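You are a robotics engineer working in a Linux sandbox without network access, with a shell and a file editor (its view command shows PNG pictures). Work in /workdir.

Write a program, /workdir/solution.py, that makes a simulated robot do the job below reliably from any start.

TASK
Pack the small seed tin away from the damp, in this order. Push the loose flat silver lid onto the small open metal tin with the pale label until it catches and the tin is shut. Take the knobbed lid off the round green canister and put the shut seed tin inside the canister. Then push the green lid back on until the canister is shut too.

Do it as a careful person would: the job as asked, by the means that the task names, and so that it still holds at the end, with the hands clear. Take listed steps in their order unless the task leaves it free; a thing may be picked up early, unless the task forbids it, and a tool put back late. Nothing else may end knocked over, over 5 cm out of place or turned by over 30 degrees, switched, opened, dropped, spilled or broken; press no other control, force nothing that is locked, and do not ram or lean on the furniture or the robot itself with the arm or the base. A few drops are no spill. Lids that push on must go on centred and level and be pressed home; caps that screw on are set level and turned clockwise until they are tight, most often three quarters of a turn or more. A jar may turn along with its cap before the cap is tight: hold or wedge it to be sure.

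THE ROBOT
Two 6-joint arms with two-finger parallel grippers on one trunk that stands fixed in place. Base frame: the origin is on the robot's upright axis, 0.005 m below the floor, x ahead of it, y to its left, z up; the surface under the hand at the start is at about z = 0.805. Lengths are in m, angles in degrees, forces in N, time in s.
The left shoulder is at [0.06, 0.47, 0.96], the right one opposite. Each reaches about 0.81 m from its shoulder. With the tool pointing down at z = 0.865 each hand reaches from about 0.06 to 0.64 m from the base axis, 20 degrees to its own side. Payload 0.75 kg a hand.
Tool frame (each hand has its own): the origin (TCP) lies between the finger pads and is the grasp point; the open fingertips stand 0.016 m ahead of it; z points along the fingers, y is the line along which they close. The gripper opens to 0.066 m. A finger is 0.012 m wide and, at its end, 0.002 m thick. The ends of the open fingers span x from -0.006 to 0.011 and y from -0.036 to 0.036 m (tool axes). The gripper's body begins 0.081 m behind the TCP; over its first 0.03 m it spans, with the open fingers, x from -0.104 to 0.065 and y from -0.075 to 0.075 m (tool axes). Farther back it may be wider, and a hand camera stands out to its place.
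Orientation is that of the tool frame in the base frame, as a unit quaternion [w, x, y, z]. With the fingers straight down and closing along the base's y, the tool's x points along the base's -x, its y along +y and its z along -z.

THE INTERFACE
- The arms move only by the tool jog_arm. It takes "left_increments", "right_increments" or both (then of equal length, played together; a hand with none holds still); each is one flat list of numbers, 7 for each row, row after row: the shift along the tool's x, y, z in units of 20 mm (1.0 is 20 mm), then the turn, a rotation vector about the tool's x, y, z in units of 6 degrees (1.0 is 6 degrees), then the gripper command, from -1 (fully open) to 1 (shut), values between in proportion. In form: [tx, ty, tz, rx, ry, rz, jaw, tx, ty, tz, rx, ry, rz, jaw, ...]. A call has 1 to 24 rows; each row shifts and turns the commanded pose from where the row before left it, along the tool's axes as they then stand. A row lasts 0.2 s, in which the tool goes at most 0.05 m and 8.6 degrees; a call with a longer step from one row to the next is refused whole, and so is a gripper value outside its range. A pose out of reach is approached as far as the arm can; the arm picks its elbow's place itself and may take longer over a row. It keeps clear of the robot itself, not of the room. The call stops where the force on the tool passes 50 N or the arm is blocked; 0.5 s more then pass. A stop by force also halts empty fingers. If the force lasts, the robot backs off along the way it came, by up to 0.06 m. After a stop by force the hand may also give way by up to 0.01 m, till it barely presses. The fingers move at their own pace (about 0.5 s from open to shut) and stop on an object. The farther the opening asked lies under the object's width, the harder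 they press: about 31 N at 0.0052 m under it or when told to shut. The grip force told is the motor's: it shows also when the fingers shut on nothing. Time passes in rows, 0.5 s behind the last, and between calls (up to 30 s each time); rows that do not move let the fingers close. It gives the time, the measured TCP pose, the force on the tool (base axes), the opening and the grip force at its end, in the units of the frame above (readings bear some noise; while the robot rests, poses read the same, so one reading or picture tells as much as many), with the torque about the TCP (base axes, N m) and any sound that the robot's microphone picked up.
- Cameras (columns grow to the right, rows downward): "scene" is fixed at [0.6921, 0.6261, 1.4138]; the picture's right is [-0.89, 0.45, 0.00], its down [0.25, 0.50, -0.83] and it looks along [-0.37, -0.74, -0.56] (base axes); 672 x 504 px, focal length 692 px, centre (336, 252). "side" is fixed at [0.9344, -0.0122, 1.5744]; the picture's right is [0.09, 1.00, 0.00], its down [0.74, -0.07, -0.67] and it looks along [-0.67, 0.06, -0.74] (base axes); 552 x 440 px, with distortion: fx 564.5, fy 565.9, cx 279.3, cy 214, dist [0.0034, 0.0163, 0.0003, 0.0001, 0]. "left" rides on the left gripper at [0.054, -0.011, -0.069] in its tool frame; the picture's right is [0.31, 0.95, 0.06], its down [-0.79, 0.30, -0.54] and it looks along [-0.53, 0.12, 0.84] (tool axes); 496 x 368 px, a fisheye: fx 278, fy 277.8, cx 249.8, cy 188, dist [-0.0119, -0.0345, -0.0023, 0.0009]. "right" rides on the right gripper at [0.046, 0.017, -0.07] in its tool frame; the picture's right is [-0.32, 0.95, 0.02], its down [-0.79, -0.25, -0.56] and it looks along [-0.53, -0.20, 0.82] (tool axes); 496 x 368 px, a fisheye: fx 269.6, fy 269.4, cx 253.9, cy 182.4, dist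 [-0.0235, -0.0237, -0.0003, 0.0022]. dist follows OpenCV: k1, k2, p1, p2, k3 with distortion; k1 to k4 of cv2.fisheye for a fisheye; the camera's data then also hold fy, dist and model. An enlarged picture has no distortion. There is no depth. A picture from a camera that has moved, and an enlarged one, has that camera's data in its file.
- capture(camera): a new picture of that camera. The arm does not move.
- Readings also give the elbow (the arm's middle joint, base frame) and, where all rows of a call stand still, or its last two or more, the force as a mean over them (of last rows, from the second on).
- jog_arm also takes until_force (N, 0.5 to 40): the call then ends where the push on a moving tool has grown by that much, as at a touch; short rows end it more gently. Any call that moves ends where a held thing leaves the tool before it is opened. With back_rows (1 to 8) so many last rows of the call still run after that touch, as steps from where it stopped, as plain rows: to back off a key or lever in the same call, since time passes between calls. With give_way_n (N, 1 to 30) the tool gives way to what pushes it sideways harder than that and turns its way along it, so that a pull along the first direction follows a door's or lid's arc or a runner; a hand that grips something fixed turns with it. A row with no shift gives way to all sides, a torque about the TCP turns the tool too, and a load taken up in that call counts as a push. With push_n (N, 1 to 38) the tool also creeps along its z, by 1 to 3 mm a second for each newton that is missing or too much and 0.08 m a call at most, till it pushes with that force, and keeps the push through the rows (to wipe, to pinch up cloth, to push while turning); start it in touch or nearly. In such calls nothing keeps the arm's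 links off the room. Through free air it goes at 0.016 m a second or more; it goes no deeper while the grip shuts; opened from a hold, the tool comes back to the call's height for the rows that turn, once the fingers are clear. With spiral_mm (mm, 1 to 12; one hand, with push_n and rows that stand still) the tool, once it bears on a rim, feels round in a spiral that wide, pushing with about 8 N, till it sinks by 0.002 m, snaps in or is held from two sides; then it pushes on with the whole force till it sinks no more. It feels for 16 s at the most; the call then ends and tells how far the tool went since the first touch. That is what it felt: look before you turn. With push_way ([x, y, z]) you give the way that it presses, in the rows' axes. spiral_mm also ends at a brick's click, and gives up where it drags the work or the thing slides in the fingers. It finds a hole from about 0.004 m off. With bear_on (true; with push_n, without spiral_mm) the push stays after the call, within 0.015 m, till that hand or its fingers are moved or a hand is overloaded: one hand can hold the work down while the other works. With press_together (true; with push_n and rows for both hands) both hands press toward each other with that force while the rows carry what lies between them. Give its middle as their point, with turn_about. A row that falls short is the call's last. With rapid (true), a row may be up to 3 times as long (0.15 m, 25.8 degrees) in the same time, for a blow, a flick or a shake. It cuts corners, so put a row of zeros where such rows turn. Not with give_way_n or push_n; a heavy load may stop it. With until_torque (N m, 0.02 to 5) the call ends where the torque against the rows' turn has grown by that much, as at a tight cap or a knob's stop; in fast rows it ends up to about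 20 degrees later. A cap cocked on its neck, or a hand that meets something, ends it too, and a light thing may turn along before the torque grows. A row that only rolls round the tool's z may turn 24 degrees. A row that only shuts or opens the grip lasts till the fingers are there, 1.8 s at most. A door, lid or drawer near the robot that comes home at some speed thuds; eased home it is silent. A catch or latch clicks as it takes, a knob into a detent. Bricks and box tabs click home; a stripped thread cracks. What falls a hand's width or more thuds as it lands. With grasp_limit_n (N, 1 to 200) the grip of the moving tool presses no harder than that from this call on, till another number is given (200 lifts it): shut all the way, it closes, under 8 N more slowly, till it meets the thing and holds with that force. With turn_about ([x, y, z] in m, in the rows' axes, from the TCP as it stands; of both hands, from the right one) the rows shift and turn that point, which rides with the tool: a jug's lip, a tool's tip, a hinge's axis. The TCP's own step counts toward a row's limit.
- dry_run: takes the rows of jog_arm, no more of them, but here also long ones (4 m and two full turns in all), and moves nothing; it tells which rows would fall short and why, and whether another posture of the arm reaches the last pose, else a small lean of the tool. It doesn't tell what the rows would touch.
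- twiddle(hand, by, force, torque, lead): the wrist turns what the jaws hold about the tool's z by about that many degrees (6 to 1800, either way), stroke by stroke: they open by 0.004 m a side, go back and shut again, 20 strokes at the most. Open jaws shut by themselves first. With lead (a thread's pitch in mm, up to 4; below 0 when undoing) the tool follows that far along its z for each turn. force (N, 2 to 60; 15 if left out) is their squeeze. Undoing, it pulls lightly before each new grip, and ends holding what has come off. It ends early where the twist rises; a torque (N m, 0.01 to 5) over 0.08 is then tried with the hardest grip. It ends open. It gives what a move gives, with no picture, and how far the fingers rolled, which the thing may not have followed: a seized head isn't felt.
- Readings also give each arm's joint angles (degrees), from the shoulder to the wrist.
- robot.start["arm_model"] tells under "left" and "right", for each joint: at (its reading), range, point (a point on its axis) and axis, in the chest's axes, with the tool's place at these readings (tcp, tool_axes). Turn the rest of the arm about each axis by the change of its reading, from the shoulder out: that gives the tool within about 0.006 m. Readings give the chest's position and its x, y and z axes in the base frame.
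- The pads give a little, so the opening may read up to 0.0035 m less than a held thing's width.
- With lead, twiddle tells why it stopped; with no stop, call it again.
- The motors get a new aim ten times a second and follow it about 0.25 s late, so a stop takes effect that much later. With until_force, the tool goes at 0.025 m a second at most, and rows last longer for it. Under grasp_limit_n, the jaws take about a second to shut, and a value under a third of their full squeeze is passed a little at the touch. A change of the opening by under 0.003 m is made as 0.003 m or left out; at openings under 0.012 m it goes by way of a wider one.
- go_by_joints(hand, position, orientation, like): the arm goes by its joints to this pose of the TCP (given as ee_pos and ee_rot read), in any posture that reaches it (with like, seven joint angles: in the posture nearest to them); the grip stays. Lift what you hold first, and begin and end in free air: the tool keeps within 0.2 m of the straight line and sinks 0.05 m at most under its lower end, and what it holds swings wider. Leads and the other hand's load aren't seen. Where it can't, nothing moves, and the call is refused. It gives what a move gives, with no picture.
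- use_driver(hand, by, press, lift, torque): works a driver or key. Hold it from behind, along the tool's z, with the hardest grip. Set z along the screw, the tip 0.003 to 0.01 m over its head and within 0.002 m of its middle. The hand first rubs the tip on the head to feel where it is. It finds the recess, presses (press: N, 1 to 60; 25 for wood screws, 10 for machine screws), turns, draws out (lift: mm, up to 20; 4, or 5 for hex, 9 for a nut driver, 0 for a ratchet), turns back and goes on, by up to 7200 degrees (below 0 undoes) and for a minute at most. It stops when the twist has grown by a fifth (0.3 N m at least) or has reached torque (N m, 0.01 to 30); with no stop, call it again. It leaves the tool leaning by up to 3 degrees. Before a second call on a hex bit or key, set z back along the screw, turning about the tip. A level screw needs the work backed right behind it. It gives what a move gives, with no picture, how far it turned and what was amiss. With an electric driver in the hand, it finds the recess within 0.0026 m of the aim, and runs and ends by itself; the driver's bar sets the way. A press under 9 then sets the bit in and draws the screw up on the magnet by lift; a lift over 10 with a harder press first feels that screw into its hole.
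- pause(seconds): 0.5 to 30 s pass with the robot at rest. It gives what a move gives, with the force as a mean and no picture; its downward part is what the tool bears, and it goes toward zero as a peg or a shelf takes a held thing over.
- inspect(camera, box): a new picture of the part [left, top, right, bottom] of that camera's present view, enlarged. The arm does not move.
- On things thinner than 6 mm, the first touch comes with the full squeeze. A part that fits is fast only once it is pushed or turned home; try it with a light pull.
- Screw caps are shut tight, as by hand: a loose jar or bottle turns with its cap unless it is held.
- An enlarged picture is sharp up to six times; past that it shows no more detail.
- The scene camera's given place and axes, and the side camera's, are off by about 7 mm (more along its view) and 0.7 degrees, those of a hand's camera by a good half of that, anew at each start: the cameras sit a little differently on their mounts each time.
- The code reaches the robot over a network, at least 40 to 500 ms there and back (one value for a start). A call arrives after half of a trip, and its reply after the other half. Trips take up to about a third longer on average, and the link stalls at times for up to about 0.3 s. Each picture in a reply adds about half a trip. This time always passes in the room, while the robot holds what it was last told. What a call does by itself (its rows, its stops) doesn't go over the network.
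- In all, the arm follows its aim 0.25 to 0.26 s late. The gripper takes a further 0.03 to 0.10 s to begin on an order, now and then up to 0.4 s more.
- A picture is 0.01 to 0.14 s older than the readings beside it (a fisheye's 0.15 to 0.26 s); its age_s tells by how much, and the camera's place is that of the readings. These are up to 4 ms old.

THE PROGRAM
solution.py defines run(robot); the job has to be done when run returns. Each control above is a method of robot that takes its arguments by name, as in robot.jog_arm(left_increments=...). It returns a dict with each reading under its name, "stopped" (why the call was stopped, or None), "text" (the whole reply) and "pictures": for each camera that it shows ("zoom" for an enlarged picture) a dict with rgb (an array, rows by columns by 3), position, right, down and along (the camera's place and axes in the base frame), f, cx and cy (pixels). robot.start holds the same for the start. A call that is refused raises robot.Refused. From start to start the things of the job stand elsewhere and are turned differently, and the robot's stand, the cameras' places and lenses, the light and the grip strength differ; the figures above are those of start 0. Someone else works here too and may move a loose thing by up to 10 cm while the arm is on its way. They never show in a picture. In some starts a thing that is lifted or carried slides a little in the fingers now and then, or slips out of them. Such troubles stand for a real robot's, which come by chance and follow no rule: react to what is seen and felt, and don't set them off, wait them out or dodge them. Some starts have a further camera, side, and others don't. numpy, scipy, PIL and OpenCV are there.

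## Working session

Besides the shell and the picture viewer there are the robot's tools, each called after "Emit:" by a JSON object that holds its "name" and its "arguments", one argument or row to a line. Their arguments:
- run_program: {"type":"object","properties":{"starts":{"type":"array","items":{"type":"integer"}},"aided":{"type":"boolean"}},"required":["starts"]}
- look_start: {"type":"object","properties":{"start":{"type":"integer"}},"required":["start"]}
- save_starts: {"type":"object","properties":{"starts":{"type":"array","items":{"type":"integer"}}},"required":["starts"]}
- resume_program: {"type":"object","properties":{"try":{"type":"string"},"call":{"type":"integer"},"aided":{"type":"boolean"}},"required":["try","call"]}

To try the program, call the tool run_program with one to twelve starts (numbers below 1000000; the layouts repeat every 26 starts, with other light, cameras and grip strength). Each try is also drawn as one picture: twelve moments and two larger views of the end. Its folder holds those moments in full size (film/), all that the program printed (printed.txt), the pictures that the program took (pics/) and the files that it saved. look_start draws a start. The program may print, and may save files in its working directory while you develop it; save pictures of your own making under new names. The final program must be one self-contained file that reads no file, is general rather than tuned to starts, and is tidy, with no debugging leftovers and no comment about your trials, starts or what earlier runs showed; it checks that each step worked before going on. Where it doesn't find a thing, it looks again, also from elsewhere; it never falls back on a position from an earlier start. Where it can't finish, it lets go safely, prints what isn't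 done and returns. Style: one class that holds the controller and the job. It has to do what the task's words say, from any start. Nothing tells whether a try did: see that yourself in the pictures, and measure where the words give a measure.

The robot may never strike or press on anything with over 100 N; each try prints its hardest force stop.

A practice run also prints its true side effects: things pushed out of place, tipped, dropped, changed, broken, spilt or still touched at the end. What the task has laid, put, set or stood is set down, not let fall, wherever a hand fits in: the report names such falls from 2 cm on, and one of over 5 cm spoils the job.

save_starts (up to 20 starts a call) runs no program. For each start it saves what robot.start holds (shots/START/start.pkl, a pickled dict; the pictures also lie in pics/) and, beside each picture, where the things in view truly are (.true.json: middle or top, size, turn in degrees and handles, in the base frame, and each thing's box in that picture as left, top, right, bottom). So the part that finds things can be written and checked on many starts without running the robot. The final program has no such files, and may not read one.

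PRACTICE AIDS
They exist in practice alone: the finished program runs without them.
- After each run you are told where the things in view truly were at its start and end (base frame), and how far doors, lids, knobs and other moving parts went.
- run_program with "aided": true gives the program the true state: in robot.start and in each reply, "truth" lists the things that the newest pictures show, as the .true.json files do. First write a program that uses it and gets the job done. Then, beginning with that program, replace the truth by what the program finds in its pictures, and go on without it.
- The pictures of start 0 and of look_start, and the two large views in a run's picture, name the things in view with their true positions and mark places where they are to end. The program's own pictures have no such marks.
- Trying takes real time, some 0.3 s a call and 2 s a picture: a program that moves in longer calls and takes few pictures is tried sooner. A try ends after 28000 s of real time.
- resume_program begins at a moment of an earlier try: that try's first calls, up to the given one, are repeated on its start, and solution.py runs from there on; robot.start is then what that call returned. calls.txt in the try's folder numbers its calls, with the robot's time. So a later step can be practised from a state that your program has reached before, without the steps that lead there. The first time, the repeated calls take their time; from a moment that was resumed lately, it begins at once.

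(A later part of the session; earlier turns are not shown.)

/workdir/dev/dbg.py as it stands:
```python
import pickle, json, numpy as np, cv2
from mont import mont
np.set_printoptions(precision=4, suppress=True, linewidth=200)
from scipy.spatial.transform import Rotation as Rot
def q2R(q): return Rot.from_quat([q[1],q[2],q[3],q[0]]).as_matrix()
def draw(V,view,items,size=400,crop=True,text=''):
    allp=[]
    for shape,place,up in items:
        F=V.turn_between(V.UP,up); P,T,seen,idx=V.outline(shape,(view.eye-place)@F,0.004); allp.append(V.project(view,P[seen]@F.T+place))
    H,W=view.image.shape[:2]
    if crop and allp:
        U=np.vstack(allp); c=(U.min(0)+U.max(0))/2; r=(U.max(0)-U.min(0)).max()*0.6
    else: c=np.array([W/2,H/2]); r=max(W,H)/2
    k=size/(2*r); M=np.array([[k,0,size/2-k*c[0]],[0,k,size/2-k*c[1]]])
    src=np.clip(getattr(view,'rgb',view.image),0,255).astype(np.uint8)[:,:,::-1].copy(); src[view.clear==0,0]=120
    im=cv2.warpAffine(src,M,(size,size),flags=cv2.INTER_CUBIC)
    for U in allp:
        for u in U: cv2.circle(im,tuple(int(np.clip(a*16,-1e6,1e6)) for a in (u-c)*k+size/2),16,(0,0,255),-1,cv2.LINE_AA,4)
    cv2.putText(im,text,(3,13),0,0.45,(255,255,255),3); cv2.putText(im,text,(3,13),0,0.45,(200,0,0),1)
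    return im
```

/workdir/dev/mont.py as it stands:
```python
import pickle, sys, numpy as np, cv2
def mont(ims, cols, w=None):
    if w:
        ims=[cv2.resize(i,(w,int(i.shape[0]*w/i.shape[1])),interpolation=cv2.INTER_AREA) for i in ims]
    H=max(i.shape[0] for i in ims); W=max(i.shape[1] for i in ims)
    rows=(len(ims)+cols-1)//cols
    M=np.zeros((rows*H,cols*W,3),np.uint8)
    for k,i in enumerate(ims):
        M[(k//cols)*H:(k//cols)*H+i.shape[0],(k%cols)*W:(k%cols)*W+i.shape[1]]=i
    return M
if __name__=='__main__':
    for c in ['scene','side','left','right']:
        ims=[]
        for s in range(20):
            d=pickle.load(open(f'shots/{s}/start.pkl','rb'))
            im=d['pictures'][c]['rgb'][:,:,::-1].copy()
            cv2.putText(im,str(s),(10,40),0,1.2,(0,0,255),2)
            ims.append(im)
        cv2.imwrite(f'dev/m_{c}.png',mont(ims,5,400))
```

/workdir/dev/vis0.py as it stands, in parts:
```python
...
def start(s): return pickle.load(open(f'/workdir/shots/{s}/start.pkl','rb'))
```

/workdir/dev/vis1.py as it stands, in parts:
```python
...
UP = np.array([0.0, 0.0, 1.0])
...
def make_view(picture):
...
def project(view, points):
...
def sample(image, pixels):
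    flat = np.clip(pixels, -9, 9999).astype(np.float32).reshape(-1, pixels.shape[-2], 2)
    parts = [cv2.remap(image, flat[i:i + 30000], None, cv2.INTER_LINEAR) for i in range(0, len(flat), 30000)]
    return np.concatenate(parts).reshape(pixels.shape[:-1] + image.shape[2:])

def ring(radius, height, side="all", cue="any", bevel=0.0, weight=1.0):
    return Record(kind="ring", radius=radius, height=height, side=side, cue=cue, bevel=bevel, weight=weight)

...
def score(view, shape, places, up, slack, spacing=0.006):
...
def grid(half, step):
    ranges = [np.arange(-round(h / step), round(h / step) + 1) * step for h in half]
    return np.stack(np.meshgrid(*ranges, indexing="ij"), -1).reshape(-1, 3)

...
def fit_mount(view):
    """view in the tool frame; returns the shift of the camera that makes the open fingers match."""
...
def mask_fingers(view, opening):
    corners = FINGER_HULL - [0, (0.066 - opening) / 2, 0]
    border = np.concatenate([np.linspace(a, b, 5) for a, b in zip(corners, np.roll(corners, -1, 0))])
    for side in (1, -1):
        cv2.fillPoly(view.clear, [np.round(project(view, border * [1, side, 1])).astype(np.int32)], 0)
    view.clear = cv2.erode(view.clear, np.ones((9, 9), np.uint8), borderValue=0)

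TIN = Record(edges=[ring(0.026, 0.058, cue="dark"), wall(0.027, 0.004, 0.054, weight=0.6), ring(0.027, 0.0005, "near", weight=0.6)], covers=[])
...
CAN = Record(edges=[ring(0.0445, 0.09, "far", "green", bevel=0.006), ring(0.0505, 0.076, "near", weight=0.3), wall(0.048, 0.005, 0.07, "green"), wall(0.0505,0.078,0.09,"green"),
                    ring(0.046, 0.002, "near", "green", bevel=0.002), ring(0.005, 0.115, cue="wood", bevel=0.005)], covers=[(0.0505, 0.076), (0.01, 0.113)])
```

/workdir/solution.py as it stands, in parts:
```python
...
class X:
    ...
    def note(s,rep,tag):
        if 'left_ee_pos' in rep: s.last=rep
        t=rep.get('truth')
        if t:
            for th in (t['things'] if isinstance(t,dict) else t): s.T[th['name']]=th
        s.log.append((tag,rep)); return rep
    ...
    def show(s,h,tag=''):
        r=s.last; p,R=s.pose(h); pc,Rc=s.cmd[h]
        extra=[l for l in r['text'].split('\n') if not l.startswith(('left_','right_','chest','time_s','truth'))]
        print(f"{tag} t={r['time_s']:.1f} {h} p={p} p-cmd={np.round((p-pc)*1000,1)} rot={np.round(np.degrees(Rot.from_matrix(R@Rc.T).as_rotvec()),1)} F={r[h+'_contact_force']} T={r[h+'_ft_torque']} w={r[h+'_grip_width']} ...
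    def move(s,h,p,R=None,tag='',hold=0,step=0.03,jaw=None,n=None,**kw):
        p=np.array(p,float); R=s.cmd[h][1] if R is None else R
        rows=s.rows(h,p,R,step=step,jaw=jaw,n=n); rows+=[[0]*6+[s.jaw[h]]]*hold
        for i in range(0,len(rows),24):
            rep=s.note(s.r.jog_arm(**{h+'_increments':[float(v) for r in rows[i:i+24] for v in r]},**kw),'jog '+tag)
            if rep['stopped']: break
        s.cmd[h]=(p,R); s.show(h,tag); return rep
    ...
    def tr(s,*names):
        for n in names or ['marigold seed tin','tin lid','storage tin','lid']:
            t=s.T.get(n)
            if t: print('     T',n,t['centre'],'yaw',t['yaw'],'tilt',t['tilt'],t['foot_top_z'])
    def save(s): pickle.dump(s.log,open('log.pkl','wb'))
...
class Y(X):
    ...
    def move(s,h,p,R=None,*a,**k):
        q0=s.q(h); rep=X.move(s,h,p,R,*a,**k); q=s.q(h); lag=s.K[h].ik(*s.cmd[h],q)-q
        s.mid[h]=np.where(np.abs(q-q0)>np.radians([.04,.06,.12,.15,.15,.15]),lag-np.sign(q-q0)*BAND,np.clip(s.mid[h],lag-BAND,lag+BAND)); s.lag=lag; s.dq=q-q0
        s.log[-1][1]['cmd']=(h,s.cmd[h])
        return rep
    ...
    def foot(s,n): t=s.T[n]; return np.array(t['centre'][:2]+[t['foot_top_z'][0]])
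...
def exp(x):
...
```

View /workdir/dev/v.png

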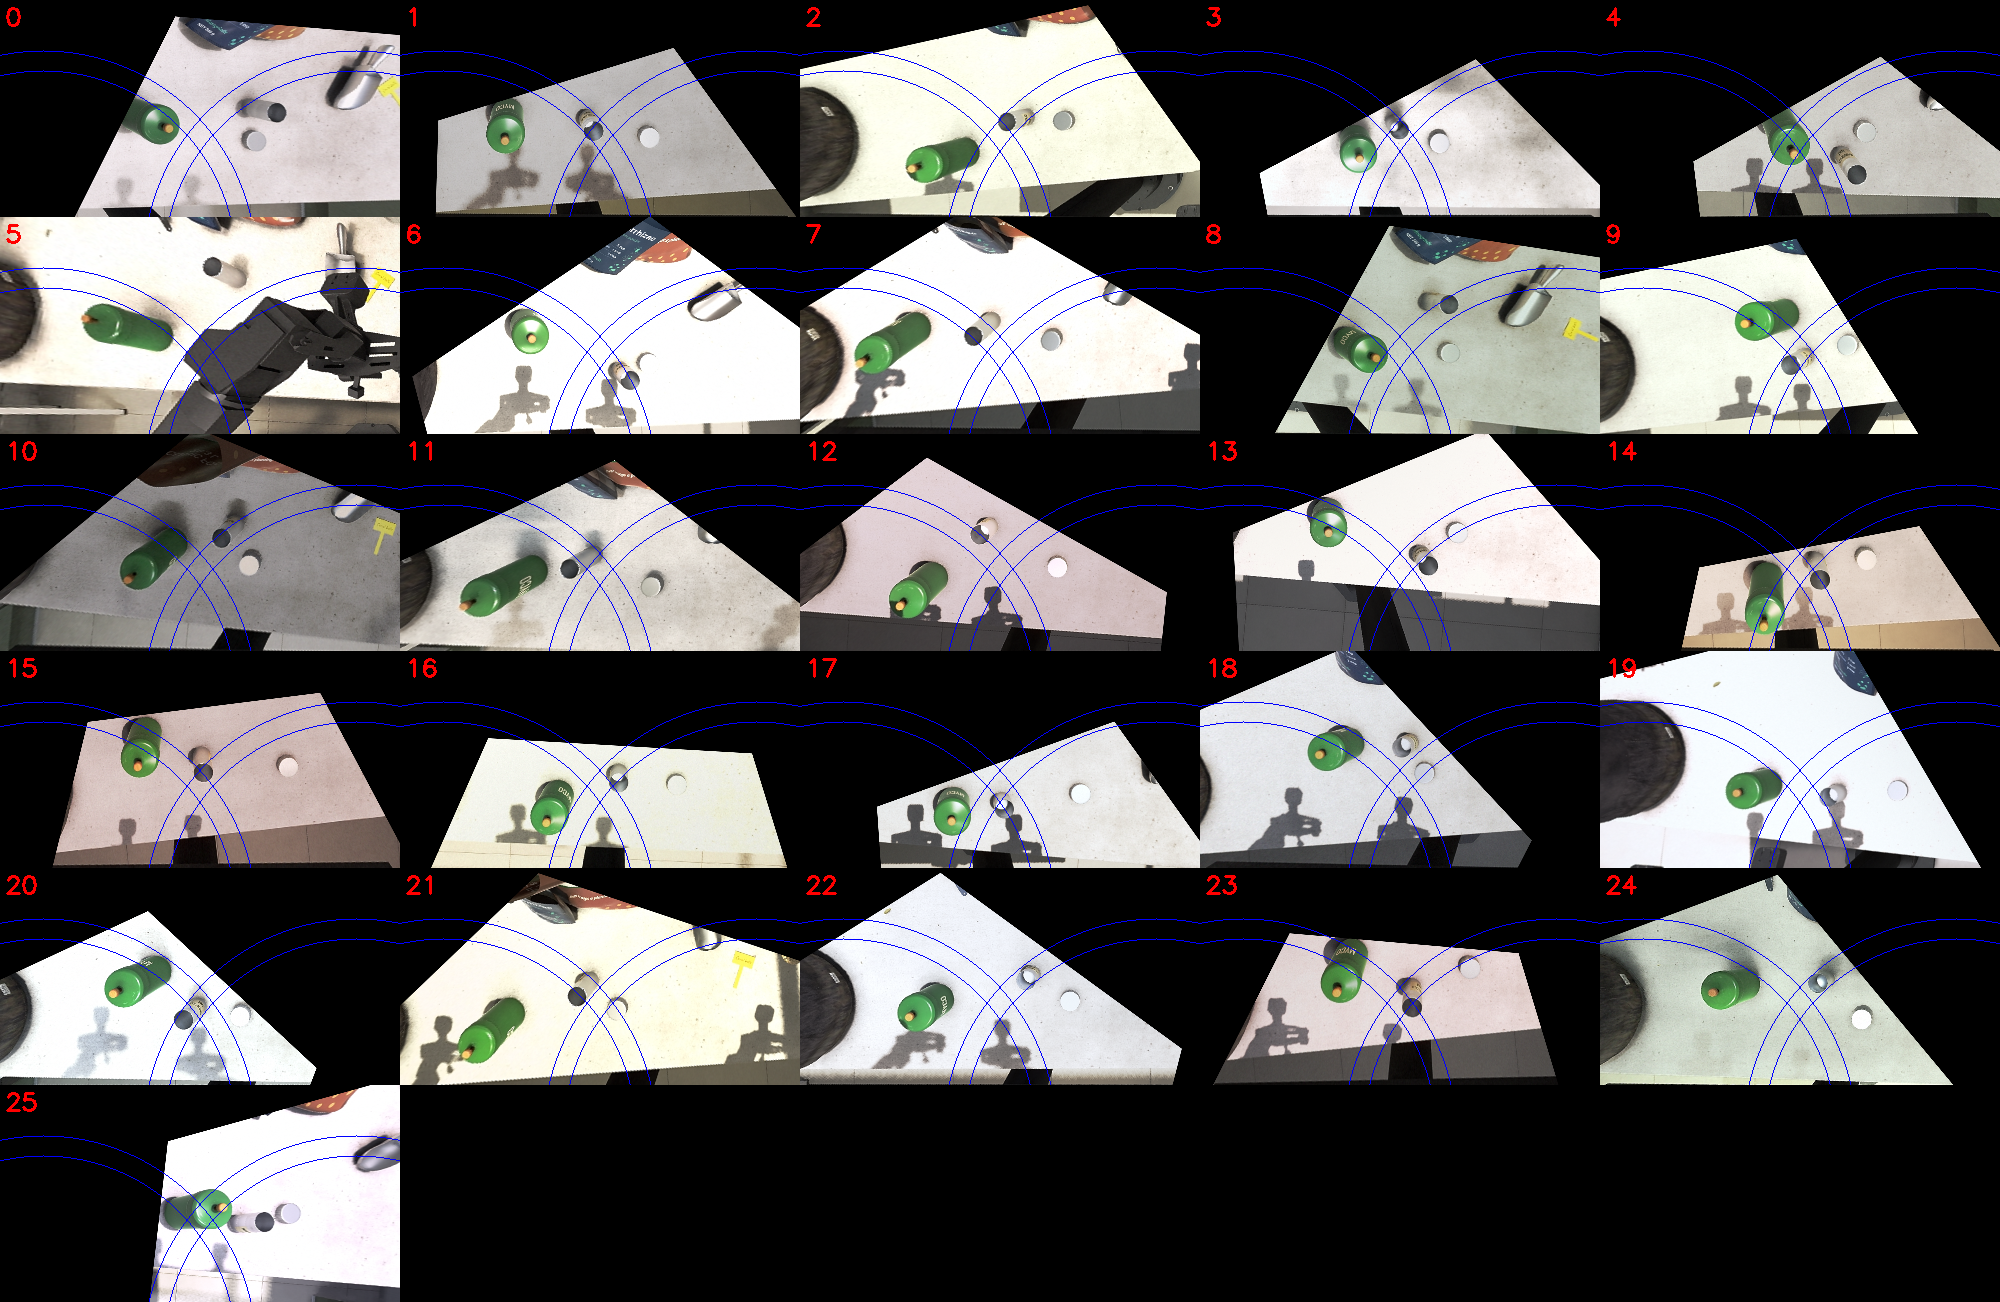

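```bash
cd /workdir; cat > dev/g1.py <<'E'
import sys,time; sys.path.insert(0,'/workdir/dev')
from dbg import *
import vis1 as V
from vis1 import *
LID=Record(edges=[ring(0.0282, 0.012, "far", bevel=0.001), ring(0.0287, 0.0127, "near", weight=0.5), ring(0.0295, 0.0, "near", weight=0.7)], covers=[])
CAN2=Record(edges=CAN.edges[:-1]+[ring(0.0055, 0.115, cue="wood", bevel=0.0055)],covers=CAN.covers)
def peaks(view,shape,z,n=4):
    places=np.array([0.52,0,z])+grid([0.24,0.44,0],0.004)
    ok=sample(view.clear,project(view,places+[0,0,0.02])[:,None])[:,0]>0
    places=places[ok]
    if not len(places): return []
    sc=score(view,shape,places,UP,0.0025,0.008); out=[]
    for i in range(n):
        b=places[sc.argmax()]; s0=sc.max(); sc=np.where(np.linalg.norm(places-b,axis=1)<0.03,-1,sc)
        P=b+grid([0.003,0.003,0],0.001); P=np.concatenate([view.eye+(P-view.eye)*k for k in np.linspace(1-0.03/np.linalg.norm(b-view.eye),1+0.03/np.linalg.norm(b-view.eye),9)])
        s=score(view,shape,P,UP,0.001,0.004); out.append((b,s0,s.max(),P[s.argmax()]))
    return sorted(out,key=lambda t:-t[2])
res={}
for s in range(int(sys.argv[1]),int(sys.argv[2])):
    d=pickle.load(open(f'shots/{s}/start.pkl','rb')); T={}
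    for c in d['pictures']:
        for t in json.load(open(f'shots/{s}/pics/000_{c}.true.json'))['things']: T[t['name']]=t
    for n,shape in (('storage tin',CAN2),('marigold seed tin',TIN),('tin lid',LID)):
        line=f'{s} {n[:5]}'
        for c in ('scene','side','left','right'):
            if c not in d['pictures']: continue
            v=make_view(d['pictures'][c])
            if c in('left','right'):
                p=np.array(d[c+'_ee_pos']);R=q2R(d[c+'_ee_rot']); v.eye=R.T@(v.eye-p); v.axes=R.T@v.axes; sh,q=fit_mount(v); v.eye=v.eye+sh; mask_fingers(v,0.066); v.eye=p+R@v.eye; v.axes=R@v.axes
            else: v.clear=cv2.erode(v.clear,np.ones((7,7),np.uint8),borderValue=0)
            pk=peaks(v,shape,0.8); res[s,n,c]=pk
            if n in T and pk:
                good=[np.linalg.norm(b[0][:2]-T[n]['centre'][:2])<0.04 for b in pk]
                g=max([b[2] for b,k in zip(pk,good) if k],default=0); bad=max([b[2] for b,k in zip(pk,good) if not k],default=0)
                line+=f' | {c[:2]} {g:.2f} {bad:.2f}'+('*' if bad>g else ' ')
        print(line,flush=True)
E
(time python3 dev/g1.py 0 20 > /tmp/a.txt) 2>&1 | grep real & python3 dev/g1.py 20 40 > /tmp/b.txt; wait; cat /tmp/a.txt /tmp/b.txt | sort -k2,2 -k1,1n
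```

```text
real	3m49.107s
0 marig | sc 0.61 0.26  | si 0.42 0.20  | le 0.00 0.22* | ri 0.63 0.24 
1 marig | sc 0.48 0.26  | si 0.45 0.24  | le 0.00 0.24* | ri 0.55 0.25 
2 marig | sc 0.66 0.39  | si 0.67 0.31  | le 0.00 0.26* | ri 0.00 0.09*
3 marig | sc 0.51 0.23  | si 0.54 0.24  | le 0.00 0.31* | ri 0.56 0.35 
4 marig | sc 0.61 0.27  | si 0.25 0.27* | le 0.31 0.24  | ri 0.40 0.27 
5 marig | sc 0.63 0.26  | si 0.56 0.29  | le 0.00 0.20* | ri 0.00 0.19*
6 marig | sc 0.53 0.27  | si 0.58 0.32  | le 0.54 0.28  | ri 0.51 0.26 
7 marig | sc 0.69 0.31  | si 0.64 0.32  | le 0.33 0.34* | ri 0.00 0.21*
8 marig | sc 0.51 0.28  | si 0.50 0.22  | le 0.00 0.24* | ri 0.57 0.27 
9 marig | sc 0.59 0.26  | si 0.59 0.25  | le 0.00 0.29* | ri 0.56 0.31 
10 marig | sc 0.48 0.22  | si 0.46 0.23  | le 0.00 0.24* | ri 0.00 0.08*
11 marig | sc 0.62 0.25  | si 0.64 0.24  | le 0.00 0.34* | ri 0.00 0.22*
12 marig | sc 0.50 0.26  | si 0.62 0.32  | le 0.00 0.28* | ri 0.61 0.23 
13 marig | sc 0.59 0.30  | si 0.57 0.34  | le 0.65 0.31  | ri 0.62 0.36 
14 marig | sc 0.60 0.33  | si 0.60 0.40  | le 0.00 0.32* | ri 0.50 0.24 
15 marig | sc 0.57 0.25  | si 0.56 0.39  | le 0.00 0.28* | ri 0.65 0.30 
16 marig | sc 0.54 0.30  | si 0.72 0.28  | le 0.00 0.31* | ri 0.62 0.29 
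17 marig | sc 0.45 0.29  | si 0.54 0.29  | le 0.57 0.32  | ri 0.33 0.30 
18 marig | sc 0.49 0.29  | si 0.64 0.33  | le 0.00 0.28* | ri 0.63 0.41 
19 marig | sc 0.43 0.24  | si 0.46 0.29  | le 0.00 0.36* | ri 0.48 0.24 
20 marig | sc 0.66 0.25  | si 0.64 0.34  | le 0.57 0.33  | ri 0.47 0.24 
21 marig | sc 0.64 0.32  | si 0.68 0.45  | le 0.54 0.32  | ri 0.00 0.09*
22 marig | sc 0.44 0.27  | si 0.49 0.26  | le 0.00 0.28* | ri 0.61 0.33 
23 marig | sc 0.62 0.30  | si 0.55 0.41  | le 0.59 0.36  | ri 0.65 0.27 
24 marig | sc 0.43 0.23  | si 0.54 0.29  | le 0.37 0.22  | ri 0.55 0.22 
25 marig | sc 0.58 0.24  | si 0.67 0.38  | le 0.00 0.25* | ri 0.54 0.25 
26 marig | sc 0.54 0.28  | si 0.60 0.37  | le 0.00 0.36* | ri 0.00 0.04*
27 marig | sc 0.54 0.25  | si 0.52 0.22  | le 0.00 0.23* | ri 0.53 0.24 
28 marig | sc 0.57 0.21  | si 0.52 0.30  | le 0.00 0.21* | ri 0.00 0.09*
29 marig | sc 0.39 0.26  | si 0.41 0.31  | le 0.31 0.28  | ri 0.48 0.23 
30 marig | sc 0.57 0.28  | si 0.55 0.24  | le 0.47 0.23  | ri 0.36 0.37*
31 marig | sc 0.37 0.20  | si 0.46 0.25  | le 0.00 0.57* | ri 0.52 0.26 
32 marig | sc 0.56 0.27  | si 0.52 0.32  | le 0.58 0.30  | ri 0.50 0.27 
33 marig | sc 0.53 0.23  | si 0.52 0.33  | le 0.23 0.23  | ri 0.00 0.06*
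34 marig | sc 0.33 0.23  | si 0.31 0.23  | le 0.00 0.22* | ri 0.56 0.26 
35 marig | sc 0.56 0.27  | si 0.53 0.27  | le 0.34 0.26  | ri 0.56 0.37 
36 marig | sc 0.59 0.31  | si 0.50 0.25  | le 0.00 0.24* | ri 0.59 0.26 
37 marig | sc 0.51 0.22  | si 0.66 0.30  | le 0.00 0.41* | ri 0.59 0.41 
38 marig | sc 0.44 0.22  | si 0.48 0.22  | le 0.00 0.21* | ri 0.52 0.25 
39 marig | sc 0.54 0.26  | si 0.57 0.28  | le 0.00 0.20* | ri 0.52 0.29 
0 stora | sc 0.58 0.10  | si 0.57 0.14  | le 0.52 0.10  | ri 0.00 0.09*
1 stora | sc 0.53 0.14  | si 0.54 0.17  | le 0.59 0.12  | ri 0.00 0.09*
2 stora | sc 0.44 0.18  | si 0.53 0.17  | le 0.57 0.15  | ri 0.00 0.03*
3 stora | sc 0.50 0.03  | si 0.58 0.16  | le 0.61 0.14  | ri 0.00 0.12*
4 stora | sc 0.59 0.11  | si 0.57 0.15  | le 0.50 0.13  | ri 0.00 0.07*
5 stora | sc 0.53 0.21  | si 0.43 0.09  | le 0.60 0.08  | ri 0.00 0.02*
6 stora | sc 0.58 0.06  | si 0.53 0.13  | le 0.57 0.13  | ri 0.00 0.08*
7 stora | sc 0.51 0.17  | si 0.41 0.18  | le 0.52 0.11  | ri 0.00 0.05*
8 stora | sc 0.47 0.11  | si 0.51 0.12  | le 0.63 0.11  | ri 0.00 0.10*
9 stora | sc 0.62 0.15  | si 0.51 0.18  | le 0.00 0.35* | ri 0.43 0.14 
10 stora | sc 0.42 0.11  | si 0.41 0.13  | le 0.55 0.12  | ri 0.00 0.02*
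11 stora | sc 0.49 0.16  | si 0.60 0.13  | le 0.58 0.12  | ri 0.00 0.04*
12 stora | sc 0.57 0.17  | si 0.48 0.15  | le 0.12 0.40* | ri 0.34 0.16 
13 stora | sc 0.57 0.04  | si 0.52 0.16  | le 0.48 0.12  | ri 0.00 0.07*
14 stora | sc 0.52 0.11  | si 0.56 0.15  | le 0.58 0.13  | ri 0.00 0.06*
15 stora | sc 0.60 0.13  | si 0.57 0.15  | le 0.51 0.11  | ri 0.00 0.09*
16 stora | sc 0.53 0.16  | si 0.47 0.17  | le 0.52 0.06  | ri 0.50 0.18 
17 stora | sc 0.58 0.17  | si 0.36 0.17  | le 0.53 0.21  | ri 0.23 0.14 
18 stora | sc 0.60 0.16  | si 0.54 0.16  | le 0.55 0.14  | ri 0.00 0.08*
19 stora | sc 0.62 0.19  | si 0.53 0.07  | le 0.58 0.12  | ri 0.19 0.09 
20 stora | sc 0.63 0.13  | si 0.62 0.17  | le 0.44 0.11  | ri 0.00 0.09*
21 stora | sc 0.48 0.16  | si 0.48 0.16  | le 0.49 0.12  | ri 0.00 0.02*
22 stora | sc 0.56 0.18  | si 0.54 0.05  | le 0.00 0.47* | ri 0.31 0.15 
23 stora | sc 0.61 0.12  | si 0.69 0.17  | le 0.50 0.13  | ri 0.00 0.05*
24 stora | sc 0.53 0.13  | si 0.53 0.12  | le 0.56 0.10  | ri 0.00 0.10*
25 stora | sc 0.55 0.13  | si 0.58 0.16  | le 0.60 0.15  | ri 0.00 0.06*
26 stora | sc 0.51 0.16  | si 0.50 0.18  | le 0.48 0.13  | ri 0.00 0.01*
27 stora | sc 0.47 0.12  | si 0.58 0.14  | le 0.59 0.14  | ri 0.00 0.31*
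28 stora | sc 0.43 0.16  | si 0.45 0.13  | le 0.55 0.14  | ri 0.00 0.02*
29 stora | sc 0.48 0.16  | si 0.45 0.19  | le 0.34 0.21  | ri 0.00 0.08*
30 stora | sc 0.46 0.14  | si 0.55 0.14  | le 0.65 0.12  | ri 0.53 0.17 
31 stora | sc 0.53 0.14  | si 0.45 0.09  | le 0.58 0.09  | ri 0.43 0.14 
32 stora | sc 0.55 0.18  | si 0.62 0.08  | le 0.53 0.15  | ri 0.00 0.09*
33 stora | sc 0.52 0.14  | si 0.49 0.14  | le 0.38 0.07  | ri 0.00 0.02*
34 stora | sc 0.45 0.11  | si 0.54 0.12  | le 0.63 0.10  | ri 0.00 0.11*
35 stora | sc 0.63 0.04  | si 0.59 0.07  | le 0.00 0.36* | ri 0.00 0.12*
36 stora | sc 0.53 0.15  | si 0.59 0.15  | le 0.57 0.12  | ri 0.00 0.10*
37 stora | sc 0.52 0.11  | si 0.54 0.12  | le 0.60 0.14  | ri 0.00 0.10*
38 stora | sc 0.51 0.12  | si 0.41 0.13  | le 0.50 0.07  | ri 0.00 0.11*
39 stora | sc 0.49 0.15  | si 0.49 0.14  | le 0.45 0.10  | ri 0.00 0.10*
0 tin l | sc 0.59 0.54  | si 0.33 0.54* | le 0.00 0.24* | ri 0.39 0.58*
1 tin l | sc 0.62 0.57  | si 0.59 0.58  | le 0.54 0.34  | ri 0.57 0.45 
2 tin l
3 tin l | sc 0.53 0.55* | si 0.53 0.52  | le 0.65 0.31  | ri 0.56 0.51 
4 tin l | sc 0.50 0.58* | si 0.62 0.37  | le 0.00 0.32* | ri 0.57 0.55 
5 tin l | sc 0.00 0.55* | si 0.60 0.55  | le 0.00 0.26* | ri 0.00 0.18*
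6 tin l | sc 0.33 0.57* | si 0.56 0.33  | le 0.00 0.57* | ri 0.47 0.56*
7 tin l
8 tin l | sc 0.43 0.53* | si 0.55 0.55* | le 0.50 0.32  | ri 0.51 0.57*
9 tin l | sc 0.43 0.55* | si 0.45 0.52* | le 0.28 0.36* | ri 0.49 0.56*
10 tin l | sc 0.55 0.47  | si 0.54 0.51  | le 0.00 0.27* | ri 0.00 0.14*
11 tin l | sc 0.49 0.51* | si 0.61 0.56  | le 0.56 0.35  | ri 0.00 0.50*
12 tin l | sc 0.63 0.54  | si 0.56 0.63* | le 0.00 0.41* | ri 0.56 0.54 
13 tin l | sc 0.51 0.62* | si 0.66 0.58  | le 0.48 0.55* | ri 0.65 0.57 
14 tin l | sc 0.53 0.59* | si 0.50 0.56* | le 0.57 0.32  | ri 0.00 0.53*
15 tin l | sc 0.57 0.56  | si 0.56 0.54  | le 0.45 0.36  | ri 0.51 0.58*
16 tin l | sc 0.44 0.53* | si 0.57 0.59* | le 0.00 0.35* | ri 0.44 0.61*
17 tin l | sc 0.56 0.52  | si 0.54 0.57* | le 0.34 0.58* | ri 0.33 0.38*
18 tin l | sc 0.47 0.48* | si 0.48 0.65* | le 0.00 0.40* | ri 0.65 0.59 
19 tin l | sc 0.44 0.48* | si 0.51 0.55* | le 0.68 0.33  | ri 0.34 0.58*
20 tin l | sc 0.42 0.60* | si 0.63 0.58  | le 0.58 0.57  | ri 0.53 0.52 
21 tin l
22 tin l | sc 0.56 0.51  | si 0.53 0.60* | le 0.54 0.33  | ri 0.52 0.55*
23 tin l | sc 0.50 0.58* | si 0.63 0.55  | le 0.40 0.59* | ri 0.57 0.61*
24 tin l | sc 0.64 0.51  | si 0.50 0.56* | le 0.48 0.33  | ri 0.59 0.55 
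25 tin l | sc 0.60 0.56  | si 0.68 0.59  | le 0.00 0.33* | ri 0.48 0.59*
26 tin l | sc 0.43 0.52* | si 0.61 0.56  | le 0.51 0.36  | ri 0.00 0.06*
27 tin l | sc 0.52 0.56* | si 0.57 0.53  | le 0.49 0.33  | ri 0.61 0.53 
28 tin l
29 tin l | sc 0.56 0.50  | si 0.60 0.50  | le 0.57 0.37  | ri 0.57 0.51 
30 tin l | sc 0.49 0.50* | si 0.40 0.55* | le 0.00 0.42* | ri 0.49 0.39 
31 tin l | sc 0.55 0.44  | si 0.49 0.49* | le 0.00 0.53* | ri 0.55 0.52 
32 tin l | sc 0.54 0.41  | si 0.48 0.64* | le 0.00 0.56* | ri 0.51 0.59*
33 tin l
34 tin l | sc 0.58 0.41  | si 0.65 0.42  | le 0.47 0.27  | ri 0.55 0.55 
35 tin l | sc 0.55 0.59* | si 0.52 0.61* | le 0.00 0.47* | ri 0.51 0.53*
36 tin l | sc 0.52 0.61* | si 0.57 0.60* | le 0.00 0.32* | ri 0.48 0.57*
37 tin l | sc 0.51 0.59* | si 0.66 0.61  | le 0.63 0.45  | ri 0.60 0.59 
38 tin l | sc 0.52 0.54* | si 0.46 0.50* | le 0.00 0.27* | ri 0.43 0.53*
39 tin l | sc 0.41 0.51* | si 0.50 0.55* | le 0.00 0.24* | ri 0.52 0.53*
```

```bash
cd /workdir; python3 - <<'E'
import pickle,numpy as np
np.set_printoptions(precision=4,suppress=True)
d=pickle.load(open('shots/0/start.pkl','rb'))
for h in ('left','right'):
    for k,v in d['arm_model'][h].items(): print(h,k,np.array(v).tolist())
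for s in (2,5,7,21): 
    d=pickle.load(open(f'shots/{s}/start.pkl','rb')); print(d['right_ee_pos'],d['right_ee_rot'],d['right_joint angles'],d['pictures']['scene']['position'],d['chest position'])
print({k:v for k,v in d['pictures']['right'].items() if k!='rgb'})
log=pickle.load(open('runs/011_start17/log.pkl','rb'))
for i in (11,24,70): p=log[i][1]['pictures']['zoom']; print(p['rgb'].shape,{k:v for k,v in p.items() if k!='rgb'},log[i][1]['text'][:80])
E
```

```text
left at [59.74, 10.11, 0.0, 73.06, 0.02, 97.61, 59.61]
left range [[-175.0, 175.0], [-104.0, 70.0], [0.0, 0.0], [2.0, 178.0], [-175.0, 175.0], [-105.0, 126.0], [-175.0, 175.0]]
left point [[0.06, 0.47, -0.048], [0.06, 0.47, 0.0], [0.06, 0.47, 0.0], [0.1161, 0.3739, 0.2849], [0.2162, 0.2023, 0.3087], [0.2662, 0.1166, 0.3205], [0.2654, 0.1178, 0.2158]]
left axis [[0.0, 0.0, -1.0], [0.8637, 0.5039, 0.0], [0.0, 0.0, 0.0], [0.8637, 0.5039, 0.0], [-0.5004, 0.8576, -0.1189], [0.8638, 0.5039, -0.0004], [0.0072, -0.0115, 0.9999]]
left slides [False, False, False, False, False, False, False]
left tcp [0.2648, 0.1189, 0.1208]
left tool_axes [[-1.0, 0.0015, 0.0064], [0.0016, 0.9999, 0.0115], [-0.0064, 0.0115, -0.9999]]
right at [59.97, 15.02, 0.0, 59.18, 0.04, 106.58, 59.92]
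right range [[-175.0, 175.0], [-104.0, 70.0], [0.0, 0.0], [2.0, 178.0], [-175.0, 175.0], [-105.0, 126.0], [-175.0, 175.0]]
right point [[0.06, -0.47, -0.0481], [0.06, -0.47, 0.0], [0.06, -0.47, 0.0], [0.1277, -0.3529, 0.2743], [0.224, -0.1863, 0.3287], [0.2722, -0.1029, 0.356], [0.2714, -0.1041, 0.2512]]
right axis [[0.0, 0.0, 1.0], [-0.8658, 0.5004, 0.0], [0.0, 0.0, 0.0], [-0.8658, 0.5004, 0.0], [0.4815, 0.8331, 0.2722], [-0.8659, 0.5003, 0.0006], [-0.0074, -0.0115, -0.9999]]
right slides [False, False, False, False, False, False, False]
right tcp [0.2708, -0.1052, 0.1562]
right tool_axes [[-1.0, -0.0003, 0.0066], [-0.0003, 0.9999, -0.0115], [-0.0066, -0.0115, -0.9999]]
[0.3303, -0.7146, 1.0533] [-0.013, 0.0, 1.0, 0.011] [-42.1, 2.3, 0.0, 88.5, -0.1, 91.2, -42.2] [ 0.6925 -0.869   1.613 ] [-0.0, 0.0001, 0.9601]
[0.3255, -0.7205, 1.0645] [-0.014, 0.0, 1.0, 0.011] [-43.2, 2.5, 0.0, 86.2, -0.2, 93.5, -43.2] [ 0.2219 -1.0046  1.5418] [0.0001, 0.0, 0.96]
[0.3775, -0.6493, 1.0672] [-0.017, 0.0, 1.0, 0.009] [-29.4, 2.5, 0.0, 85.6, -0.1, 94.1, -29.4] [ 1.0858 -0.6269  1.5344] [-0.0001, 0.0001, 0.96]
[0.3879, -0.6305, 1.0616] [-0.018, 0.0, 1.0, 0.008] [-26.0, 2.6, 0.0, 86.6, -0.1, 93.1, -26.1] [ 1.1149 -0.4446  1.5634] [-0.0001, 0.0001, 0.9598]
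{'position': array([ 0.3425, -0.6229,  1.1333]), 'right': array([0.3095, 0.9502, 0.0367]), 'down': array([ 0.7949, -0.2796,  0.5385]), 'along': array([ 0.5219, -0.1375, -0.8418]), 'f': 263.0, 'cx': 251.1, 'cy': 180.8, 'fy': 262.8, 'dist': array([-0.0065, -0.0097,  0.0015,  0.0008]), 'model': 'fisheye', 'age_s': 0.227}
(496, 496, 3) {'position': array([ 0.3615, -0.0412,  0.9575]), 'right': array([-0.6082,  0.7935, -0.0201]), 'down': array([0.5688, 0.4535, 0.6861]), 'along': array([ 0.5535,  0.4058, -0.7272]), 'f': 597.8, 'cx': 200.4, 'cy': 428.1, 'age_s': 0.233} 2.12 times; it has an f, cx and cy of its own
(496, 496, 3) {'position': array([ 0.3694, -0.2534,  0.9007]), 'right': array([-0.2913,  0.9564, -0.0225]), 'down': array([0.674 , 0.2218, 0.7046]), 'along': array([ 0.6788,  0.19  , -0.7092]), 'f': 537.9, 'cx': 221.9, 'cy': 401.4, 'age_s': 0.229} 1.91 times; it has an f, cx and cy of its own
(496, 496, 3) {'position': array([0.3517, 0.1643, 1.0264]), 'right': array([0.5158, 0.8503, 0.1045]), 'down': array([ 0.6684, -0.4758,  0.5718]), 'along': array([ 0.536 , -0.2251, -0.8137]), 'f': 283.2, 'cx': 292.9, 'cy': 326.7, 'age_s': 0.189} 1.03 times; it has an f, cx and cy of its own
```

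```bash
cd /workdir/dev; cat > main.py <<'E'
"""Shuts the seed tin, stands it in the green canister and shuts the canister.

Every thing of the job is round, so each is found by matching its rings and walls to the edges in a
picture: roughly in all cameras, then closely by the hand that is about to touch it. A lid goes on
tilted, hooks the wall with its low side and is levelled while it pushes, which centres it; it is
then pressed home with the fingertips until it snaps. A thing's place is the middle of its foot.
"""
from types import SimpleNamespace as Record

import cv2
import numpy as np
from scipy.spatial.transform import Rotation

UP = np.array([0.0, 0.0, 1.0])


# ---------------------------------------------------------------- geometry

def length(vectors):
    return np.linalg.norm(vectors, axis=-1)


def unit(vectors):
    return vectors / length(vectors)[..., None]


def apart(a, b):
    """Level distance between places."""
    return length((a - b)[..., :2])


def turn(rotvec):
    return Rotation.from_rotvec(rotvec).as_matrix()


def rotvec_of(axes):
    return Rotation.from_matrix(axes).as_rotvec()


def turn_between(a, b):
    axis = np.cross(a, b)
    return turn(axis * np.arctan2(length(axis), a @ b) / (length(axis) + 1e-12))


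def grid(half_sizes, step):
    ranges = [np.arange(-round(half / step), round(half / step) + 1) * step for half in half_sizes]
    return np.stack(np.meshgrid(*ranges, indexing="ij"), -1).reshape(-1, 3)


def cylinder_points(radius, low, high):
    angles = np.linspace(0, 2 * np.pi, 24, endpoint=False)
    return np.array([[radius * np.cos(a), radius * np.sin(a), z] for z in (low, high) for a in angles])


# ---------------------------------------------------------------- the things

# How the colour changes from the inside of an edge to its outside.
CUES = {"any": (0, 0, 0), "dark": (1 / 3, 1 / 3, 1 / 3), "green": (0.6, -1, 0.4), "wood": (-1, 0.5, 0.5)}


def ring(radius, height, side="all", cue="any", bevel=0.0, weight=1.0):
    return Record(kind="ring", radius=radius, height=height, side=side, cue=CUES[cue], bevel=bevel, weight=weight)


def wall(radius, low, high, cue="any", weight=1.0):
    return Record(kind="wall", radius=radius, low=low, high=high, cue=CUES[cue], weight=weight)


def tin_edges(top):
    return [wall(0.027, 0.004, top - 0.004, weight=0.6), ring(0.027, 0.0005, "near", weight=0.6)]


def tin_lid_edges(foot):
    return [ring(0.0282, foot + 0.012, "far", bevel=0.001), ring(0.0287, foot + 0.0127, "near", weight=0.5),
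            ring(0.0295, foot, "near", weight=0.7)]


def can_edges(top):
    return [wall(0.048, 0.005, top - 0.005, "green"), ring(0.046, 0.002, "near", "green", bevel=0.002)]


def can_lid_edges(foot, skirt_cue, skirt_weight):
    return [ring(0.0445, foot + 0.014, "far", "green", bevel=0.006), wall(0.0505, foot + 0.002, foot + 0.014, "green"),
            ring(0.0505, foot, "near", skirt_cue, weight=skirt_weight),
            ring(0.0055, foot + 0.039, cue="wood", bevel=0.0055)]


# grip is the height at which the pads take the thing, width what they then read; covers are discs
# (radius, height) that hide the edges below them; depth is how far a lid goes down over the rim.
OPEN_TIN = Record(radius=0.027, height=0.058, grip=0.046, width=0.053, covers=[],
                  edges=tin_edges(0.058) + [ring(0.026, 0.058, cue="dark")])
SHUT_TIN = Record(radius=0.0295, height=0.0615, grip=0.058, width=0.058, covers=[(0.0295, 0.0485)],
                  edges=tin_edges(0.0485) + tin_lid_edges(0.0485))
TIN_LID = Record(radius=0.0295, height=0.013, grip=0.01, width=0.058, depth=0.0085, covers=[],
                 edges=tin_lid_edges(0.0))
OPEN_CAN = Record(radius=0.048, height=0.09, floor=0.004, covers=[],
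                  edges=can_edges(0.09) + [ring(0.047, 0.09, cue="dark")])
SHUT_CAN = Record(radius=0.0505, height=0.12, grip=0.112, width=0.019, covers=[(0.0505, 0.076), (0.01, 0.113)],
                  edges=can_edges(0.076) + can_lid_edges(0.076, "any", 0.3))
CAN_LID = Record(radius=0.0505, height=0.044, grip=0.036, width=0.019, depth=0.013,
                 covers=[(0.0505, 0.0), (0.01, 0.037)], edges=can_lid_edges(0.0, "green", 1.0))

# The part of the bench top that is searched, at about the height given for it.
BENCH_STEP, BENCH_SHAPE = 0.004, (121, 221)
BENCH = np.array([0.52, 0.0, 0.8]) + grid([0.24, 0.44, 0], BENCH_STEP)


# ---------------------------------------------------------------- pictures

def make_view(picture):
    u, _, vt = np.linalg.svd(np.array([picture["right"], picture["down"], picture["along"]], float).T)
    image = cv2.GaussianBlur(np.asarray(picture["rgb"], np.float32), (0, 0), 0.9)
    return Record(image=image, clear=np.pad(np.ones(np.array(image.shape[:2]) - 8, np.uint8), 4),
                  eye=np.array(picture["position"], float), axes=u @ vt,
                  focal=np.array([picture["f"], picture.get("fy", picture["f"])], float),
                  centre=np.array([picture["cx"], picture["cy"]], float) - 0.5,
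                  dist=np.array(picture.get("dist", []), float), fisheye=picture.get("model") == "fisheye")


def project(view, points):
    local, k = (points - view.eye) @ view.axes, view.dist
    if view.fisheye:
        off_axis = length(local[..., :2]) + 1e-12
        angle = np.arctan2(off_axis, local[..., 2])
        scale = np.polyval([k[3], k[2], k[1], k[0], 1], np.minimum(angle * angle, 1.7))
        plane = local[..., :2] * (angle * scale / off_axis)[..., None]
    else:
        plane = local[..., :2] / np.maximum(local[..., 2:], 1e-3)
        if len(k):
            plane = plane * np.polyval([k[4], k[1], k[0], 1], np.minimum((plane * plane).sum(-1, keepdims=True), 1))
    return plane * view.focal + view.centre


def sample(image, pixels):
    flat = np.clip(pixels, -9, 9999).astype(np.float32).reshape(-1, pixels.shape[-2], 2)
    parts = [cv2.remap(image, flat[i:i + 30000], None, cv2.INTER_LINEAR) for i in range(0, len(flat), 30000)]
    return np.concatenate(parts).reshape(pixels.shape[:-1] + image.shape[2:])


def hide(view, points):
    """Leaves the hull of these points out of all matching in the view."""
    hull = cv2.convexHull(np.clip(project(view, points), -9999, 9999).round().astype(np.int32))
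    cv2.fillPoly(view.clear, [hull], 0)
    cv2.polylines(view.clear, [hull], True, 0, 9)


def hide_thing(view, shape, place, up=UP):
    points = [cylinder_points(edge.radius + edge.bevel + 0.001, edge.height, edge.height + edge.bevel)
              for edge in shape.edges if edge.kind == "ring"]
    hide(view, place + np.concatenate(points) @ turn_between(UP, up).T)


def outline(shape, eye, spacing):
    """Points, tangents, colour cues and weights (0 if hidden) of a shape's edges, seen from eye in its frame."""
    far, high = length(eye[..., None, :2]) + 1e-9, eye[..., 2:]
    bearing = np.arctan2(eye[..., 1:2], eye[..., :1])
    points, tangents, cues, weights = [], [], [], []
    for edge in shape.edges:
        if edge.kind == "ring":
            count = max(12, int(2 * np.pi * (edge.radius + edge.bevel) / spacing))
            around = np.linspace(0, 2 * np.pi, count, endpoint=False)
            out, above = far * np.cos(around) - edge.radius, high - edge.height
            slope = np.arctan2(above, out) - np.arccos(np.minimum(edge.bevel / np.hypot(out, above), 1))
            radius, height = edge.radius + edge.bevel * np.cos(slope), edge.height + edge.bevel * np.sin(slope)
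            angle = bearing + around
            tangent = np.stack([-np.sin(angle), np.cos(angle), 0 * angle], -1)
            visible = {"all": out < np.inf, "near": out > edge.bevel, "far": out <= edge.bevel}[edge.side]
        else:
            count = max(2, int((edge.high - edge.low) / spacing))
            sign = np.repeat([1.0, -1.0], count)
            angle = bearing + sign * np.arccos(np.minimum(edge.radius / far, 1))
            radius, height = edge.radius, np.tile(np.linspace(edge.low, edge.high, count), 2) + 0 * angle
            tangent = np.stack([0 * angle, 0 * angle, sign + 0 * angle], -1)
            visible = far + 0 * angle > 1.1 * edge.radius
        point = np.stack([radius * np.cos(angle), radius * np.sin(angle), height], -1)
        for cover_radius, cover_height in shape.covers:
            share = (cover_height - height) / (high - height)
            cut = point[..., :2] + share[..., None] * (eye[..., None, :2] - point[..., :2])
            visible = visible & ((cover_height - height < 0.003) | (length(cut) > cover_radius))
        points.append(point)
        tangents.append(tangent)
        weights.append(edge.weight * visible)
        cues += [edge.cue] * angle.shape[-1]
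    return np.concatenate(points, -2), np.concatenate(tangents, -2), np.float32(cues), np.concatenate(weights, -1)


def trace(view, points, tangents):
    """Pixels of edge points, and the outward normals of the edges there."""
    pixels = project(view, points)
    along = project(view, points + 1e-4 * tangents) - pixels + 1e-12
    return pixels, unit(np.stack([-along[..., 1], along[..., 0]], -1))


def strength(step, cues):
    """Size of colour steps, as far as they go the way of their cues."""
    size = np.sqrt((step * step).mean(-1))
    return np.where(cues.any(-1), np.minimum(size, 3 * np.maximum((step * cues).sum(-1), 0)), size)


def find_edges(view, pixels, normals, cues, reach):
    """Offset and strength of the likeliest edge within reach along each normal."""
    steps = np.arange(-reach - 2, reach + 2.01, 0.5)
    line = pixels[:, None] + normals[:, None] * steps[:, None]
    side = 1.5 * normals[:, None, ::-1] * [1, -1]
    profile = sum(sample(view.image, line + sign * side) for sign in (-1, 0, 1)) / 3
    power = strength(profile[:, 2:] - profile[:, :-2], cues[:, None])
    before, here, after, steps = power[:, :-2], power[:, 1:-1], power[:, 2:], steps[2:-2]
    peaks = (here >= before) & (here > after) & (here > 1.5) & (sample(view.clear, line[:, 2:-2]) > 0)
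    best = (peaks * np.sqrt(here) * np.exp(-1.5 * (steps / reach) ** 2)).argmax(1)
    at = np.arange(len(pixels)), best
    bend = np.minimum(before[at] - 2 * here[at] + after[at], -1e-6)
    return (steps[best] + 0.25 * (before[at] - after[at]) / bend) * peaks[at], here[at] * peaks[at]


def edge_motion(view, points, normals, moves):
    """How many pixels each edge point goes along its normal for a unit of each move."""
    pixels = project(view, points)
    return np.stack([((project(view, points + 1e-5 * move) - pixels) * normals).sum(1) / 1e-5 for move in moves], 1)


def score(view, shape, places, up, slack, least_share=0.7):
    """How well (0 to 1) the shape's edges show at each place; slack is how far off they may lie."""
    frame = turn_between(UP, up)
    points, tangents, cues, weights = outline(shape, (view.eye - places) @ frame, 0.002 + 2.4 * slack)
    pixels, normals = trace(view, points @ frame.T + places[:, None], tangents @ frame.T)
    gap = max(1.2, slack * view.focal[0] / length(places.mean(0) - view.eye))
    image = cv2.GaussianBlur(view.image, (0, 0), gap / 2)
    across = strength(sample(image, pixels + gap * normals) - sample(image, pixels - gap * normals), cues)
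    side = gap * normals[..., ::-1] * [1, -1]
    along = strength(sample(image, pixels + side) - sample(image, pixels - side), 0 * cues)
    match = np.maximum(across - 2 * along, 0) / (across + 10)
    seen = sample(view.clear, pixels) * weights
    return (match * seen).sum(-1) / np.maximum(seen.sum(-1), least_share * weights.sum(-1))


def search(view, shape, guess, up, half_sizes, least_share=0.7):
    """The best place for the shape in a box about the guess, and its score."""
    places = guess + grid(half_sizes, 0.003)
    best = places[score(view, shape, places, up, 0.002, least_share).argmax()]
    places = best + grid(np.minimum(half_sizes, 0.004), 0.001)
    scores = score(view, shape, places, up, 0.0008, least_share)
    return places[scores.argmax()], scores.max()


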